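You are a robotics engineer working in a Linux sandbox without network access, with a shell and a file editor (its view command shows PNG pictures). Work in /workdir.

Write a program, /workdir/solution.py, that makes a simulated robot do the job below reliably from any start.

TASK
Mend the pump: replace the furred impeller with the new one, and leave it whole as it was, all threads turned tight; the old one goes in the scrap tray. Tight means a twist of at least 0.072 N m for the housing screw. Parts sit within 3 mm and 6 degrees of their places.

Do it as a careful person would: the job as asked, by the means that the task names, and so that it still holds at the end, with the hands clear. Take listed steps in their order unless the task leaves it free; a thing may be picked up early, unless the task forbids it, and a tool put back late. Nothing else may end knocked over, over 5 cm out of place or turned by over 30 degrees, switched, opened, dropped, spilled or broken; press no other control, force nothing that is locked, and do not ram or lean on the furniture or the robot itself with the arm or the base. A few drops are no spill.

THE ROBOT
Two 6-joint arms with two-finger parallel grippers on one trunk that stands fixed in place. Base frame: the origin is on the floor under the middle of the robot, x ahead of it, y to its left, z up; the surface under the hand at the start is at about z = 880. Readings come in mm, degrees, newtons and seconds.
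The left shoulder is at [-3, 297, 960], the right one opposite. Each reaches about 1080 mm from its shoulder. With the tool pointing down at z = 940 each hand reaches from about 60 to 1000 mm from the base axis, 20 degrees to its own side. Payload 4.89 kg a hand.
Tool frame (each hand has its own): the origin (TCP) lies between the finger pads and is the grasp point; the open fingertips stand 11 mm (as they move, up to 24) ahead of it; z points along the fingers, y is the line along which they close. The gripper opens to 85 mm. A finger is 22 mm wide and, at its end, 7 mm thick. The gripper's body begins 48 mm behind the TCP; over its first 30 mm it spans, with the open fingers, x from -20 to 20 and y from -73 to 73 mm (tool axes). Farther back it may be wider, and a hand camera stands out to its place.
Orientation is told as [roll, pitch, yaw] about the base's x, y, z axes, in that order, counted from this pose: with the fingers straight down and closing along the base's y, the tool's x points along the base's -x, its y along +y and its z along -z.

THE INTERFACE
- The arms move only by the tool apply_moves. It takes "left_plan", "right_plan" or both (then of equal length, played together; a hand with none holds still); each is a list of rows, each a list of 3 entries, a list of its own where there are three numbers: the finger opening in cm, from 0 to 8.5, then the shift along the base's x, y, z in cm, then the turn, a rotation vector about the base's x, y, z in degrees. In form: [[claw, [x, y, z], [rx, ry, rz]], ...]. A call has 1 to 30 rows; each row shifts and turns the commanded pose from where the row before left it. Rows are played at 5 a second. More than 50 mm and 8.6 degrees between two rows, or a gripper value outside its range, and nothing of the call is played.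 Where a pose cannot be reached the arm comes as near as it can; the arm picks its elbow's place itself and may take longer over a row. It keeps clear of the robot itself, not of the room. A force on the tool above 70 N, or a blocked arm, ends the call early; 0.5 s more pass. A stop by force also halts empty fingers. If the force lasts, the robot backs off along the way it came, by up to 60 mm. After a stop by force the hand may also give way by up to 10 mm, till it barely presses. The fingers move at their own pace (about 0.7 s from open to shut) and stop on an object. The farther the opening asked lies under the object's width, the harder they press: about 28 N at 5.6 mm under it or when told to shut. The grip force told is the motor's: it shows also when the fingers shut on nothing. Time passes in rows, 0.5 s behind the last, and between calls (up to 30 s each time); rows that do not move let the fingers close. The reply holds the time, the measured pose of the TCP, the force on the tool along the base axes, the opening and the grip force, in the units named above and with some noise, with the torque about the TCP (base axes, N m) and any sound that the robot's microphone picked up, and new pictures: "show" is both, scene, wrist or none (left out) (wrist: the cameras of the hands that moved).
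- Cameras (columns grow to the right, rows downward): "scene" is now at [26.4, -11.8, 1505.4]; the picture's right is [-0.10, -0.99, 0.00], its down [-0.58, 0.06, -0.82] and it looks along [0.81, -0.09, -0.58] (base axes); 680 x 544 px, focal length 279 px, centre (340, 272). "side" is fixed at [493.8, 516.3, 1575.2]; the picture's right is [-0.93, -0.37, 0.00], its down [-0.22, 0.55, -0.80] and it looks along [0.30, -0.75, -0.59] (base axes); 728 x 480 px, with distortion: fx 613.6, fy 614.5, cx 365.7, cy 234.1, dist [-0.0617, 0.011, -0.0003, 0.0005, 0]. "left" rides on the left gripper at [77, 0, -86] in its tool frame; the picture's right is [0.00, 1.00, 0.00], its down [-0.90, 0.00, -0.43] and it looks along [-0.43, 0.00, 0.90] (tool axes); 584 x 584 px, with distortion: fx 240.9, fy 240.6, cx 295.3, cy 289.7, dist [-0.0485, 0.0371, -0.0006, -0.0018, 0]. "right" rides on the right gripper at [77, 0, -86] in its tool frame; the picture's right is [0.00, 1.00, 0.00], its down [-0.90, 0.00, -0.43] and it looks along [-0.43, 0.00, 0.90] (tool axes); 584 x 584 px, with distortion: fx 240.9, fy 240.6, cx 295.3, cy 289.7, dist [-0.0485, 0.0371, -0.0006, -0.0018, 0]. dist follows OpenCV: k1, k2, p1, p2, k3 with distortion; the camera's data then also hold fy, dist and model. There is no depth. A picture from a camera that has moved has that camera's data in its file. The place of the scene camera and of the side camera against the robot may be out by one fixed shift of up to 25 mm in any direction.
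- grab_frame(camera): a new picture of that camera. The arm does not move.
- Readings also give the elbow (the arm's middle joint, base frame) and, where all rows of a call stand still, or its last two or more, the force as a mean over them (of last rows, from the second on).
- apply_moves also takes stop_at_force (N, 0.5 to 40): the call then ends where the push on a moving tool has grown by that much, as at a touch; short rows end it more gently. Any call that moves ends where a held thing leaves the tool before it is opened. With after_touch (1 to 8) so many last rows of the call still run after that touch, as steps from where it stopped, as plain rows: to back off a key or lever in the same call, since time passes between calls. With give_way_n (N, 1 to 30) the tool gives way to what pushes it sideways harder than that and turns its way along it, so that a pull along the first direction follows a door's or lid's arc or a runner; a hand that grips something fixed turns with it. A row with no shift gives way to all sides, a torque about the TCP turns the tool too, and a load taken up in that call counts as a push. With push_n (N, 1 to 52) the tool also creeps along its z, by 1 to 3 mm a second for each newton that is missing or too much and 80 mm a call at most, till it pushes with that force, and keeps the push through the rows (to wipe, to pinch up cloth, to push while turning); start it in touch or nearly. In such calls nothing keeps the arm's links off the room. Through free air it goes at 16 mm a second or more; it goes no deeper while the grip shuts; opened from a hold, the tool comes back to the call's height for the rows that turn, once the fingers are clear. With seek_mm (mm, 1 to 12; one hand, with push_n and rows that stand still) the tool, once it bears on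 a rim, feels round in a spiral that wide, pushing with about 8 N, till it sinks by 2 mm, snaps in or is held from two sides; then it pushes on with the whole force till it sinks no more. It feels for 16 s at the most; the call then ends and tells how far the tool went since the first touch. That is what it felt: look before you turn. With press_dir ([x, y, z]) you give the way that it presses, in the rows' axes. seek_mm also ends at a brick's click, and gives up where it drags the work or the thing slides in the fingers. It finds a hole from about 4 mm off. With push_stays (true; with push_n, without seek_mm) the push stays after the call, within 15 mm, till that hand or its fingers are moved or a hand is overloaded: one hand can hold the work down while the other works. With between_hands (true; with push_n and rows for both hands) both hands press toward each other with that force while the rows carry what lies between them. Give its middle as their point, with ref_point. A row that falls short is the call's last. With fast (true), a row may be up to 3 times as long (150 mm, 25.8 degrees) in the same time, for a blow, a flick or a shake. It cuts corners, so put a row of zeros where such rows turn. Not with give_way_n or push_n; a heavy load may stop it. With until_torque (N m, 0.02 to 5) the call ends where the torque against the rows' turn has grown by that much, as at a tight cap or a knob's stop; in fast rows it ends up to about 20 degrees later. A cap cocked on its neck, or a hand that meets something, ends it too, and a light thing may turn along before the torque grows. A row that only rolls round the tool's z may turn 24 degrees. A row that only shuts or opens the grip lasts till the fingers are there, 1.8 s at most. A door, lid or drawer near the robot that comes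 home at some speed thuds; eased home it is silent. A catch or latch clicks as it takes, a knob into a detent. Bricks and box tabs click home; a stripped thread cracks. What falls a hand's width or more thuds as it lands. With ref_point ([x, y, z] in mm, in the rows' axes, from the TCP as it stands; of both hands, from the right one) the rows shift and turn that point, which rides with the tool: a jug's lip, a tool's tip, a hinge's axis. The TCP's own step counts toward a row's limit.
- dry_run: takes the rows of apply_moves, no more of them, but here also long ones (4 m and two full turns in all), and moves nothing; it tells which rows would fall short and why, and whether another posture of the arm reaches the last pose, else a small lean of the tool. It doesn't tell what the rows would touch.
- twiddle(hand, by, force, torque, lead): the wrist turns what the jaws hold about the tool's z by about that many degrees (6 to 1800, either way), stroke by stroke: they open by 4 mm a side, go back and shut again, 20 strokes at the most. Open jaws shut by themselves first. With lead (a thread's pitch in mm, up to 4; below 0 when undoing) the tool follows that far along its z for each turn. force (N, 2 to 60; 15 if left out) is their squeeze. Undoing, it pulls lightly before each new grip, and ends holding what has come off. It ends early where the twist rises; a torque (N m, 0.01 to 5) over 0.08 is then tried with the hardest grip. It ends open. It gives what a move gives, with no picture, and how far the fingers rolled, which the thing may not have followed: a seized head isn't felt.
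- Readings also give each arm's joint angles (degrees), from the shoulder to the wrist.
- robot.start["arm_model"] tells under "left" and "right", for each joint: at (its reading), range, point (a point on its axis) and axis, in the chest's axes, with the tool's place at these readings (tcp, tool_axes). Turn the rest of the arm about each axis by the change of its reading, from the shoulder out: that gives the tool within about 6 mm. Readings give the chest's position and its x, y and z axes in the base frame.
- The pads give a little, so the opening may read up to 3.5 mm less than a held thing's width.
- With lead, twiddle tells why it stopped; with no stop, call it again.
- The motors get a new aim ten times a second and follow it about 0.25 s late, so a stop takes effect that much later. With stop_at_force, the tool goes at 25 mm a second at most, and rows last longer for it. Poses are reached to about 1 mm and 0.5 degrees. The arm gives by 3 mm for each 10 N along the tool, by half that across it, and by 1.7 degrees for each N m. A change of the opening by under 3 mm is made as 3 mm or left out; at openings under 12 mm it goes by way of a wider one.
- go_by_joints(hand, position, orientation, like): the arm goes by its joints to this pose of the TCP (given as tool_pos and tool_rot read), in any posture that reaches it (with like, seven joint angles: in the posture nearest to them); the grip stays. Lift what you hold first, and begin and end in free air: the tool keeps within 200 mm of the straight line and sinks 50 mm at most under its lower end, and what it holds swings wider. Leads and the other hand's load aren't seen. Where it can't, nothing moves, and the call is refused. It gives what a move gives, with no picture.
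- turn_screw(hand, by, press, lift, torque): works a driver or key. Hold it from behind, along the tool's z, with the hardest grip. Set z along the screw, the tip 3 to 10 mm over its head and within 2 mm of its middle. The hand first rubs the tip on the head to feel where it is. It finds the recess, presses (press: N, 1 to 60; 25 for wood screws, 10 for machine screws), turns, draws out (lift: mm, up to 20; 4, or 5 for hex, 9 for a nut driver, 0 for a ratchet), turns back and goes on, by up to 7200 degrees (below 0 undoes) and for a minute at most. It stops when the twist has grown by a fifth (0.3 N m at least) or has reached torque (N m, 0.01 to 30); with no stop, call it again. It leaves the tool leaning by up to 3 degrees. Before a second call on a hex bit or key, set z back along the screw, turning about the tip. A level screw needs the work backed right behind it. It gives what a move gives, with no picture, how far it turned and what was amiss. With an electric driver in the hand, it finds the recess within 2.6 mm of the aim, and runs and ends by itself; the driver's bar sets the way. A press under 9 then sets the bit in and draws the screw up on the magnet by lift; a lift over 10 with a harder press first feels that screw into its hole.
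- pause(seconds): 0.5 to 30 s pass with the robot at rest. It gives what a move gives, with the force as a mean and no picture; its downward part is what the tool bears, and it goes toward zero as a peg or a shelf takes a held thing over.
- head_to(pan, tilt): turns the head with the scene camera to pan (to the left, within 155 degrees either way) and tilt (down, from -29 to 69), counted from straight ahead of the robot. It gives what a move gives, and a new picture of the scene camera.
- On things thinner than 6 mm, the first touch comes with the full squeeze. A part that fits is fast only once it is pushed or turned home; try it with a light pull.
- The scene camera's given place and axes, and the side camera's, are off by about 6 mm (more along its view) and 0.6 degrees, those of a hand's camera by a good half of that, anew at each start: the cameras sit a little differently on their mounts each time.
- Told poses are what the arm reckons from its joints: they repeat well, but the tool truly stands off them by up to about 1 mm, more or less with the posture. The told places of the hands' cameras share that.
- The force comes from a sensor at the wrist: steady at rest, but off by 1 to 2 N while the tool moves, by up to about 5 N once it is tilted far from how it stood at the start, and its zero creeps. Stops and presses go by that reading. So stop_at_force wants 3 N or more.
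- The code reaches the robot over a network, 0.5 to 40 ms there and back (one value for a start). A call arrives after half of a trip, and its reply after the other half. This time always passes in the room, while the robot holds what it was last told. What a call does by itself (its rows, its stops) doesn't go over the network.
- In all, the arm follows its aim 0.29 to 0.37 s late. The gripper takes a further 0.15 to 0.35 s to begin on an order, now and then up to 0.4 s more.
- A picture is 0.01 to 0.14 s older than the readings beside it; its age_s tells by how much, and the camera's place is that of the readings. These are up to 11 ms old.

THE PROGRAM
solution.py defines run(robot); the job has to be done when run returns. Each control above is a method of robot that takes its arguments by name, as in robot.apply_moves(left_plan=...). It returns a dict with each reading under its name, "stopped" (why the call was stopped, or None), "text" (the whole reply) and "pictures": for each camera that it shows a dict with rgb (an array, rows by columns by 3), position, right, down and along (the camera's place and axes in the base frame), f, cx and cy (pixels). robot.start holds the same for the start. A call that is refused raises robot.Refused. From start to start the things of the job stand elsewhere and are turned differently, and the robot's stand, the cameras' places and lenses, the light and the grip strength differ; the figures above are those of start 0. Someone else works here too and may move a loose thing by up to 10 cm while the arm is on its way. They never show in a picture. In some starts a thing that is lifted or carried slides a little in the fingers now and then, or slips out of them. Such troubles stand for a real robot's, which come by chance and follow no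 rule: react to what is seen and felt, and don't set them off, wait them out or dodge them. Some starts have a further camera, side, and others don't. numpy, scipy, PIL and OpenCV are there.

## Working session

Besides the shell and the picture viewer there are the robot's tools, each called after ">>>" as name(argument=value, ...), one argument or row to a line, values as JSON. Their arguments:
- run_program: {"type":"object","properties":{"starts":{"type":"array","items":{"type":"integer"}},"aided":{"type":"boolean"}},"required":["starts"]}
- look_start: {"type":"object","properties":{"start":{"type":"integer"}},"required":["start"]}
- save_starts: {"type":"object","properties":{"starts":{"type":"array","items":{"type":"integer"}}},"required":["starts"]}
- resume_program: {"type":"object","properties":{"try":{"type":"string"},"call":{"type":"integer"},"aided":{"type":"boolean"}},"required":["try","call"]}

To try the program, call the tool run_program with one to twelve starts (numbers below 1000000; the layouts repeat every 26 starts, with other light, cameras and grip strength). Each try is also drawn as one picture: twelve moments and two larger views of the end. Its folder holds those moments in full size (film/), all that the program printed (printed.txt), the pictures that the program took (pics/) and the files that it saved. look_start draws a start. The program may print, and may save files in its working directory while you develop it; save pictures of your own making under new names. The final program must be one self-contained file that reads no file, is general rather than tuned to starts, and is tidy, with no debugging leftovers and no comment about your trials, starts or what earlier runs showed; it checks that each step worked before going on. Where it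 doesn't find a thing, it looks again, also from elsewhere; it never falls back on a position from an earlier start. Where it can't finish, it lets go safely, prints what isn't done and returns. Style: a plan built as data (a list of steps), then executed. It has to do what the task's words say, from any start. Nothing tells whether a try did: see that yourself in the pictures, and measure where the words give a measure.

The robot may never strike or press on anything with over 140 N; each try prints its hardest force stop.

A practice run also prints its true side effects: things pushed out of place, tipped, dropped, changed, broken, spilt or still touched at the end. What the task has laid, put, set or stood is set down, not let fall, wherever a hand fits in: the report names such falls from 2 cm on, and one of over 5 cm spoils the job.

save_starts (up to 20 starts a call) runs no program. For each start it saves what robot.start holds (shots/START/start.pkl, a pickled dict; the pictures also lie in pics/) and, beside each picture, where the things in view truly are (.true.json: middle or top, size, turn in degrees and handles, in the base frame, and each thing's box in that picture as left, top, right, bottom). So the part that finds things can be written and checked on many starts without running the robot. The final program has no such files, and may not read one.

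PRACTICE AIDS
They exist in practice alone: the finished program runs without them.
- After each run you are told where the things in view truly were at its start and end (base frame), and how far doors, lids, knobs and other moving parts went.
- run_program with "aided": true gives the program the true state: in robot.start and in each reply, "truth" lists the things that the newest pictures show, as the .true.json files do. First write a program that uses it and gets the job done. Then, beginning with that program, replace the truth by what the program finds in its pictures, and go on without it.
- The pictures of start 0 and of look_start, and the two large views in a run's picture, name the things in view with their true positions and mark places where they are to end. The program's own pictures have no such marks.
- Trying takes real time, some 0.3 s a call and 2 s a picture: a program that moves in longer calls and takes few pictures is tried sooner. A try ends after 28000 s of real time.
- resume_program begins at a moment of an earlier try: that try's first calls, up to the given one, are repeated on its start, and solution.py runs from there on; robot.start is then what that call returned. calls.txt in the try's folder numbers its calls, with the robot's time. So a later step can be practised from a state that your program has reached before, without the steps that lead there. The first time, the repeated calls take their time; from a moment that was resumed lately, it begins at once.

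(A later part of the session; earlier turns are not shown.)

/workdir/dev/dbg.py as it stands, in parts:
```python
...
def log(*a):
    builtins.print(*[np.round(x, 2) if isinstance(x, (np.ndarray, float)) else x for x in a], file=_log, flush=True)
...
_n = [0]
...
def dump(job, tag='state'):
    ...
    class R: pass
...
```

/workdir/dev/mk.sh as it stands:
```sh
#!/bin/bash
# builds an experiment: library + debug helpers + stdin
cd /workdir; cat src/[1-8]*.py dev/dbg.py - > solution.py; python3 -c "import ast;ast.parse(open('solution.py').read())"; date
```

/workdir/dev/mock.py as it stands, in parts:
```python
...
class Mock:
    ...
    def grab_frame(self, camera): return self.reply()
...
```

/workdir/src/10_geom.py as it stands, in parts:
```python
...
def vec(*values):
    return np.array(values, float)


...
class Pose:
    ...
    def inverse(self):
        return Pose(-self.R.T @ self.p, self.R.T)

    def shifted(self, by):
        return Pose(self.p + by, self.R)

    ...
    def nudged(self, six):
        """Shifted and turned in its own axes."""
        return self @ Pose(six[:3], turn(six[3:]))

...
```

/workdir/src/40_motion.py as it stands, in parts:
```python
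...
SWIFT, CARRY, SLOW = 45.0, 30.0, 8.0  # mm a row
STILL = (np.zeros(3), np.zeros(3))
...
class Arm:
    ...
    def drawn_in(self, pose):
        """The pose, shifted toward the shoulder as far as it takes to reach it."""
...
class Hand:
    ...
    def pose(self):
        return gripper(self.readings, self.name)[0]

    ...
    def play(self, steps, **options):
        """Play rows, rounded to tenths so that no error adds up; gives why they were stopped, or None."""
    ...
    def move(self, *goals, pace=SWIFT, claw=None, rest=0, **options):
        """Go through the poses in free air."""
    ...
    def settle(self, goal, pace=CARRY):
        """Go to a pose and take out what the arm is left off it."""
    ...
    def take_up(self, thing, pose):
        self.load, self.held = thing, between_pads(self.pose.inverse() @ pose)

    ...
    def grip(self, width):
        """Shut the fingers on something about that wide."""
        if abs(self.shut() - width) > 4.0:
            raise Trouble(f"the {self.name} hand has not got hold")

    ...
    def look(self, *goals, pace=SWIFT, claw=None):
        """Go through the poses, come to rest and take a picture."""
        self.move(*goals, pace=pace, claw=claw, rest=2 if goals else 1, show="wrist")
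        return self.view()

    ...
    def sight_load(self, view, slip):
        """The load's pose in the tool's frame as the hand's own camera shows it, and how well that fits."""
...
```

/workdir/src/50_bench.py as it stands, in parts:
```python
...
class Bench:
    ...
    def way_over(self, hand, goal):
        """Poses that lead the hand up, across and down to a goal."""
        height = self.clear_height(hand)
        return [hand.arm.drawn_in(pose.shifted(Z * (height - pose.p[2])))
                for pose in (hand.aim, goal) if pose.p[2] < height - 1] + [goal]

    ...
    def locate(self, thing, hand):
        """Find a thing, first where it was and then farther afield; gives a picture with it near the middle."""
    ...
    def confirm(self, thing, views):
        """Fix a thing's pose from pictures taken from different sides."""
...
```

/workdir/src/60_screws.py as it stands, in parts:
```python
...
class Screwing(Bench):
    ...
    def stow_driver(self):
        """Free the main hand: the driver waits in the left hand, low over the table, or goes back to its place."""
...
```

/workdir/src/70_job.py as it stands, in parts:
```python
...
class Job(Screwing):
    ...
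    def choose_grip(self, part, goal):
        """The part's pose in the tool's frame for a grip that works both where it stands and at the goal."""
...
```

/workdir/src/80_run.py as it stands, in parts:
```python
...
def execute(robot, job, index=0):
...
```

```bash
cd /workdir; cut -c1-260 runs/043_start200/log.txt | sed -n '/^start/,$p' | sed 's/\.0\([],)]\)/\1/g; s/\[(\[/(/g; s/  */ /g'
```

```text
start (795, 78, 962], 133, 0), ([795, -18, 962], 127, 0)] (786, 29, 998], -90, 0, [956, 1040])]
up (796, 78, 970], 132, 0), ([795, -18, 970], 126, 0)] (786, 30, 1011], -90, 0, [968, 1053])] [-0.41 -0.09 13.27]
 [0.09 0.01 6.67] [-0.8 1.1 1.1] (795, 78, 963], 133, 0), ([795, -19, 963], 130, 0)]
 [0.29 0.01 5.27] [-0.7 0.2 -0.7] (795, 77, 962], 133, 0), ([795, -19, 962], 130, 0)]
 [0.29 0.01 5.07] [-0.6 0.6 1.4] (795, 77, 962], 133, 0), ([795, -19, 962], 130, 0)]
 [0.29 0.01 4.97] [-0.6 0.3 0.8] (795, 77, 962], 133, 0), ([795, -19, 962], 130, 0)]
 [-0.01 -0.09 4.57] [-0.5 0.6 0.8] (795, 77, 962], 133, 0), ([795, -19, 962], 130, 0)]
 [-0.01 -0.19 4.27] [-0.7 0.4 0.6] (795, 77, 962], 133, 0), ([795, -19, 962], 130, 0)]
 [ 0.09 -0.19 3.67] [-0.6 0.3 0.6] (795, 77, 962], 133, 0), ([795, -19, 962], 130, 0)]
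 [ 0.09 -0.09 2.97] [-0.5 0.7 0.9] (795, 77, 962], 133, 0), ([795, -19, 962], 130, 0)]
d dn (795, 77, 962], 133, 0), ([795, -19, 962], 130, 0)] (786, 30, 998], -90, 0, [956, 1041])] [-0.01 0.01 0.97] [-0.2 0.8 4. ]
up (795, 79, 970], 131, 0), ([794, -18, 969], 129, 0)] (786, 31, 1010], -92, 0, [968, 1053])] [ 0.09 0.91 13.27]
 [0.49 0.01 6.27] [ 0.8 -0.6 0.2] (796, 78, 962], 157, 0), ([795, -18, 962], 158, 0)]
 [0.59 0.01 5.97] [ 0.4 -0.8 0.8] (796, 78, 962], 157, 0), ([795, -18, 962], 158, 0)]
 [0.49 0.01 4.47] [0.2 0.5 0.3] (796, 78, 962], 157, 0), ([795, -18, 962], 158, 0)]
 [0.49 0.01 4.57] [-0.2 -0.1 0.7] (796, 78, 962], 157, 0), ([795, -18, 962], 158, 0)]
 [ 0.59 -0.09 4.17] [0.3 0.2 0.5] (796, 78, 962], 157, 0), ([795, -18, 962], 158, 0)]
 [ 0.39 -0.09 3.67] [ 1.5 0.5 -0.8] (796, 78, 962], 157, 0), ([795, -18, 962], 158, 0)]
 [0.69 0.11 2.97] [-0.4 -0.5 0.7] (796, 78, 962], 157, 0), ([795, -18, 962], 158, 0)]
 [0.69 0.11 2.57] [-0.7 -0.6 1. ] (796, 78, 962], 157, 0), ([795, -18, 962], 158, 0)]
d dn (796, 78, 962], 157, 0), ([795, -18, 962], 158, 0)] (786, 30, 998], -91, 0, [956, 1041])] [-0.11 0.41 1.77] [1.7 1.4 2.7]
up (797, 78, 969], 157, 0), ([795, -18, 969], 158, 0)] (787, 30, 1010], -91, 0, [967, 1052])] [ 0.79 0.01 13.47]
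a dn (796, 78, 962], 157, 0), ([795, -18, 962], 158, 0)] (786, 30, 998], -91, 0, [956, 1041])] [-0.51 0.11 1.77] [1.4 1.5 3.2]
up (795, 79, 969], 157, 0), ([794, -19, 969], 157, 0)] (786, 30, 1010], -91, 0, [968, 1053])] [-0.11 -0.09 13.67]
 [0.19 0.11 8.47] [0.2 0.9 0.3] (796, 78, 964], 152, 1), ([794, -18, 963], 157, 1)]
 [ 0.29 -0.09 6.87] [-0.4 0.5 0.7] (796, 77, 963], 148, 1), ([794, -18, 962], 157, 0)]
 [ 0.29 -0.09 6.87] [-0.4 0.6 1.2] (796, 77, 963], 148, 1), ([794, -18, 962], 157, 0)]
 [ 0.29 -0.19 6.67] [-0.3 0.6 1. ] (796, 77, 962], 148, 1), ([794, -18, 962], 157, 0)]
 [0.19 0.01 5.17] [-0.2 0.4 1. ] (796, 77, 962], 148, 0), ([794, -18, 962], 157, 0)]
 [0.19 0.01 5.17] [-0.3 0.7 0.9] (796, 77, 962], 148, 0), ([794, -18, 962], 157, 0)]
 [0.19 0.01 4.97] [-0.4 0.3 1.4] (796, 77, 962], 148, 0), ([794, -18, 962], 157, 0)]
 [ 0.19 -0.19 3.77] [0. 0.8 1.3] (796, 77, 962], 148, 0), ([794, -18, 962], 157, 0)]
d dn (796, 77, 962], 148, 0), ([794, -18, 962], 157, 0)] (786, 30, 998], -91, 0, [956, 1040])] [0.19 0.31 1.67] [-0.1 0.4 6.8]
up (795, 78, 969], 148, 0), ([795, -18, 969], 158, 0)] (786, 30, 1010], -91, 0, [968, 1053])] [-0.11 0.11 13.87]
a dn (796, 78, 962], 146, 0), ([795, -18, 962], -169, 0)] (786, 30, 998], -91, 0, [956, 1040])] [0.39 0.31 2.67] [-0.3 -0.5 3.7]
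up (795, 78, 969], 147, 1), ([794, -19, 968], -169, 1)] (786, 30, 1009], -91, 1, [967, 1052])] [-0.11 -0.09 13.97]
 [0.09 0.01 6.57] [-0.3 -0.1 -0.6] (796, 78, 962], 146, 0), ([795, -18, 962], -169, 0)]
 [-0.01 0.01 6.17] [-0.2 -0.6 -0.5] (796, 78, 962], 146, 0), ([795, -18, 962], -169, 0)]
 [-0.01 0.01 5.87] [-0.4 -0.4 -0.8] (796, 78, 962], 146, 0), ([795, -18, 962], -169, 0)]
 [-0.11 0.01 5.37] [-0.4 -0.7 -0.7] (796, 78, 962], 146, 0), ([795, -18, 962], -169, 0)]
 [-0.21 0.01 4.77] [-0.3 -0.3 -0.6] (796, 78, 962], 146, 0), ([795, -18, 962], -169, 0)]
 [0.19 0.01 3.87] [-0.4 -0.7 -0.6] (796, 78, 962], 146, 0), ([795, -18, 962], -169, 0)]
 [0.19 0.01 3.57] [-0.2 -0.5 -0.8] (796, 78, 962], 146, 0), ([795, -18, 962], -169, 0)]
 [0.19 0.01 3.17] [-0.5 -0.3 -0.8] (796, 78, 962], 146, 0), ([795, -18, 962], -169, 0)]
d dn (796, 78, 962], 146, 0), ([795, -18, 962], -169, 0)] (786, 30, 998], -91, 0, [956, 1040])] [0.49 0.01 2.67] [-0.1 0.2 2.7]
up (795, 78, 968], 146, 1), ([794, -19, 968], -169, 1)] (785, 30, 1009], -92, 1, [966, 1052])] [-1.01 0.21 14.07]
a dn (800, 71, 964], 102, 8), ([795, -18, 962], -179, 0)] (787, 29, 1002], -91, 2, [957, 1046])] [-0.51 -0.59 3.57] [-0.3 0.1 4.5]
up (795, 79, 972], 96, 2), ([794, -19, 969], -177, 2)] (787, 29, 1012], -91, 2, [967, 1057])] [ 0.09 -0.09 13.27]
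 [-0.11 0.11 6.47] [-1.5 -0.3 0. ] (796, 79, 965], 96, 2), ([795, -18, 963], -164, 2)]
 [-0.11 0.01 5.57] [-2. -0.4 -2.5] (796, 78, 964], 95, 2), ([795, -18, 962], -164, 0)]
 [-0.11 0.01 5.37] [-2.2 -0.2 -0.7] (796, 78, 963], 95, 2), ([795, -18, 962], -164, 0)]
 [-0.11 0.01 5.27] [-2.3 -0.1 -1. ] (796, 78, 963], 95, 2), ([795, -18, 962], -164, 0)]
 [-0.21 0.11 3.87] [-1.9 0.3 -0.9] (796, 78, 962], 96, 0), ([795, -18, 962], -164, 0)]
 [-0.31 0.11 3.77] [-1.6 -0.7 0. ] (796, 78, 962], 96, 0), ([795, -18, 962], -164, 0)]
 [-0.31 0.11 3.37] [-1.5 -0.3 -0.3] (796, 78, 962], 96, 0), ([795, -18, 962], -164, 0)]
 [-0.11 0.21 3.07] [-1.5 -0.1 -0.4] (796, 78, 962], 96, 0), ([795, -18, 962], -164, 0)]
d dn (796, 78, 962], 96, 0), ([795, -18, 962], -164, 0)] (787, 29, 999], -91, 1, [956, 1043])] [-0.41 0.01 1.47] [-1.6 0.5 2. ]
up (796, 78, 971], 95, 2), ([795, -20, 970], -164, 2)] (787, 29, 1012], -91, 2, [968, 1056])] [ 0.09 -0.59 13.67]
a dn (796, 78, 962], 94, 0), ([795, -18, 962], -163, 0)] (787, 29, 999], -91, 1, [956, 1042])] [-0.61 0.21 1.17] [-1.3 1. 3.3]
up (796, 80, 971], 93, 2), ([795, -18, 968], -163, 2)] (787, 30, 1011], -92, 2, [966, 1055])] [-0.11 0.71 12.97]
a dn (796, 78, 962], 105, 0), ([795, -18, 962], -156, 0)] (787, 29, 999], -91, 1, [956, 1042])] [-0.61 0.21 1.67] [-1.6 1. 2.3]
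up (796, 78, 971], 106, 1), ([795, -19, 969], -156, 1)] (787, 29, 1011], -91, 1, [968, 1055])] [-0.41 -0.09 13.97]
a dn (796, 78, 962], 107, 0), ([795, -18, 962], -156, 0)] (786, 30, 999], -91, 1, [956, 1042])] [-0.51 0.51 1.67] [-3.9 0.2 2.9]
up (796, 77, 969], 107, 0), ([795, -20, 969], -155, 0)] (787, 29, 1010], -91, 0, [967, 1053])] [-0.31 -0.29 13.27]
a dn (796, 78, 962], 107, 0), ([795, -18, 962], -155, 0)] (787, 29, 998], -91, 0, [956, 1041])] [-0.41 0.51 1.87] [-1.3 0.1 1.6]
up (796, 78, 968], 107, 1), ([794, -19, 967], -156, 1)] (787, 29, 1009], -91, 1, [965, 1053])] [ 0.09 -0.19 12.37]
a dn (796, 78, 962], 107, 0), ([795, -18, 962], -157, 0)] (787, 30, 999], -91, 1, [956, 1042])] [-0.41 0.31 2.67] [-2.5 1. 4.3]
up (795, 79, 970], 107, 2), ([794, -19, 968], -157, 2)] (787, 30, 1010], -91, 2, [966, 1054])] [ 0.19 0.21 13.67]
a dn (796, 78, 962], 106, 0), ([795, -18, 962], -162, 0)] (786, 30, 998], -91, 0, [956, 1040])] [-0.71 0.61 1.97] [-1.6 2.4 3.7]
up (796, 78, 969], 106, 1), ([795, -19, 968], -162, 1)] (787, 30, 1009], -91, 1, [966, 1053])] [-0.21 0.11 13.47]
a dn (796, 78, 962], 106, 0), ([795, -18, 962], -167, 0)] (786, 30, 998], -91, 0, [956, 1040])] [-0.81 0.51 2.37] [-0.8 1.9 5.4]
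up (796, 78, 969], 106, 1), ([795, -19, 967], -167, 1)] (787, 29, 1009], -91, 1, [965, 1053])] [-0.01 -0.39 13.47]
a dn (796, 78, 962], 106, 0), ([795, -18, 962], -167, 0)] (787, 29, 999], -91, 0, [956, 1041])] [-0.51 0.21 3.17] [-1.6 0.2 4.5]
up (796, 78, 969], 106, 1), ([795, -19, 967], -167, 1)] (787, 29, 1009], -91, 1, [965, 1052])] [-0.11 -0.39 13.67]
 [0.19 0.61 6.87] [-3.3 -1.9 0.6] (796, 78, 962], 106, 0), ([795, -18, 962], 174, 0)]
 [0.19 0.61 6.87] [-3.2 -1.7 1.1] (796, 78, 962], 106, 0), ([795, -18, 962], 174, 0)]
 [-0.01 0.51 5.47] [-2. -2. 0.] (796, 78, 962], 106, 0), ([795, -18, 962], 174, 0)]
 [-0.01 0.51 5.47] [-1.7 -1.4 0.2] (796, 78, 962], 106, 0), ([795, -18, 962], 174, 0)]
 [0.09 0.71 4.27] [-2.1 -1.2 0.8] (796, 78, 962], 106, 0), ([795, -18, 962], 174, 0)]
 [0.09 0.71 4.27] [-1.5 -1.3 0.8] (796, 78, 962], 106, 0), ([795, -18, 962], 174, 0)]
 [0.09 0.71 4.27] [-1.6 -1.2 1. ] (796, 78, 962], 106, 0), ([795, -18, 962], 174, 0)]
 [-0.01 0.71 4.07] [-2.8 -1.1 3.4] (796, 78, 962], 106, 0), ([795, -18, 962], 174, 0)]
d dn (796, 78, 962], 106, 0), ([795, -18, 962], 174, 0)] (786, 30, 998], -91, 0, [956, 1040])] [-0.71 0.71 2.87] [-3.7 1.3 6.6]
up (796, 79, 968], 106, 1), ([795, -19, 967], 174, 1)] (787, 30, 1009], -91, 1, [965, 1053])] [ 0.19 0.01 13.57]
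 [ 0.19 -0.29 5.77] [-1.4 -0.6 0. ] (796, 78, 962], 105, 0), ([795, -18, 962], 164, 0)]
 [ 0.19 -0.29 5.77] [-1.5 -0.3 0.2] (796, 78, 962], 105, 0), ([795, -18, 962], 164, 0)]
 [-0.01 -0.29 5.27] [-2.3 0.2 1.8] (796, 78, 962], 105, 0), ([795, -18, 962], 164, 0)]
 [-0.01 -0.29 5.27] [-2.4 0.2 2.2] (796, 78, 962], 105, 0), ([795, -18, 962], 164, 0)]
 [-0.01 -0.49 5.27] [-2.4 0.2 1.8] (796, 78, 962], 105, 0), ([795, -18, 962], 164, 0)]
 [-0.01 -0.09 4.77] [-4.4 0.9 3.3] (796, 78, 962], 105, 0), ([795, -18, 962], 164, 0)]
 [-0.11 0.31 4.77] [-4.4 0.8 3.5] (796, 78, 962], 105, 0), ([795, -18, 962], 164, 0)]
 [-0.21 0.41 4.67] [-5. 0.7 4.9] (796, 78, 962], 105, 0), ([795, -18, 962], 164, 0)]
d dn (796, 78, 962], 105, 0), ([795, -18, 962], 164, 0)] (787, 29, 998], -91, 0, [956, 1040])] [-0.41 0.71 3.47] [-4.6 0.8 8.1]
```

```bash
cd /workdir && cat > dev/e_land.py <<'E'
def S(job):
    def get(o): return sorted([(t['centre'], t['yaw'], t.get('tilt')) for t in o.get('truth') or [] if t['name'] == 'housing screw'], key=lambda q: -q[0][1])
    o = job.readings; s = get(o)
    if len(s) < 2:
        o = job.robot.grab_frame(camera='scene'); s2 = get(o)
        if len(s2) > len(s): s = s2
    h = [(t['centre'], t['yaw'], t.get('tilt'), t['foot_top_z']) for t in o.get('truth') or [] if t['name'] == 'pump housing']
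    return s, h
def run(robot):
    job = Job(robot)
    full = job.plan
    job.plan = lambda: full()[:6]
    execute(robot, job)
    job.stow_driver()
    hand, part = job.main, job.housing
    far = job.locate(part, hand)
    held = job.choose_grip(part, job.pump)
    over = hand.arm.drawn_in((part.pose @ held.inverse()).shifted(part.pose.R[:, 2] * 40))
    job.confirm(part, [far, hand.look(*job.way_over(hand, over), claw=part.claw)])
    home = part.pose
    seat = home @ held.inverse()
    hand.settle(seat.shifted(Z * 25), pace=15); hand.settle(seat, pace=4)
    hand.grip(part.width); hand.take_up(part, part.pose)
    rng = np.random.default_rng(int(abs(robot.start['left_tool_pos'][0] * 10 + robot.start['right_tool_pos'][1] * 100)))
    log('HOME', home.p, home.yaw)
    rec = []
    global save
    keep = save
    for cycle in range(70):
        save = keep if cycle < 6 else (lambda h: None)
        view = hand.look((home @ hand.held.inverse()).shifted(Z * 13.5), pace=3)
        seen, share = hand.sight_load(view, (0, 0, 0))
        if share > 0.4: hand.held = seen
        up = S(job)
        recipe = rng.choice(list('abd'))
        scale = rng.choice([0, 0.7])
        off = vec(*(rng.normal(size=2) * scale), 0, 0, 0, rng.normal() * scale)
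        seat = home.nudged(off) @ hand.held.inverse()
        hand.settle(seat.shifted(Z * 13.5), pace=SLOW)
        f0 = hand.force; trace = []
        def note():
            q = home.inverse() @ hand.pose @ hand.held
            trace.append((*np.round(q.p, 2).tolist(), round(q.yaw, 2), round(q.tilt, 2), *np.round(hand.force - f0, 1).tolist()))
        note()
        if recipe == 'a': hand.move(seat.shifted(Z * 1.5), pace=2.5, show='wrist')
        if recipe == 'b': hand.play([(-12 * Z, np.zeros(3)), STILL], show='wrist')
        if recipe == 'd':
            hand.move(seat.shifted(Z * 8), pace=2.5); note()
            for k in range(3):
                hand.play([(-0.4 * Z, np.zeros(3))] * 4); note()
            hand.move(seat.shifted(Z * 1.5), pace=2.5, show='wrist')
        note()
        dn = S(job)
        bad = [q for q in dn[0] if q[0][2] != 962 or q[2] > 5]
        if bad: keep(hand)
        rec.append(dict(recipe=str(recipe), scale=float(scale), off=off.tolist(), up=up, dn=dn, trace=trace, share=float(share), home=home.p.tolist(), pic=_n[0]))
        pickle.dump(rec, open('rec.pkl', 'wb'))
        log(cycle, recipe, off[[0, 1, 5]], 'up', up[0], 'dn', dn[0], trace[-1], 'BAD' if bad else '')
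        if not any(abs(q[0][0] - home.p[0]) < 4 and q[0][2] > 960 for q in dn[0] + up[0]): break
E
dev/mk.sh < dev/e_land.py
```

```text
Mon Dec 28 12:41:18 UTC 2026
```

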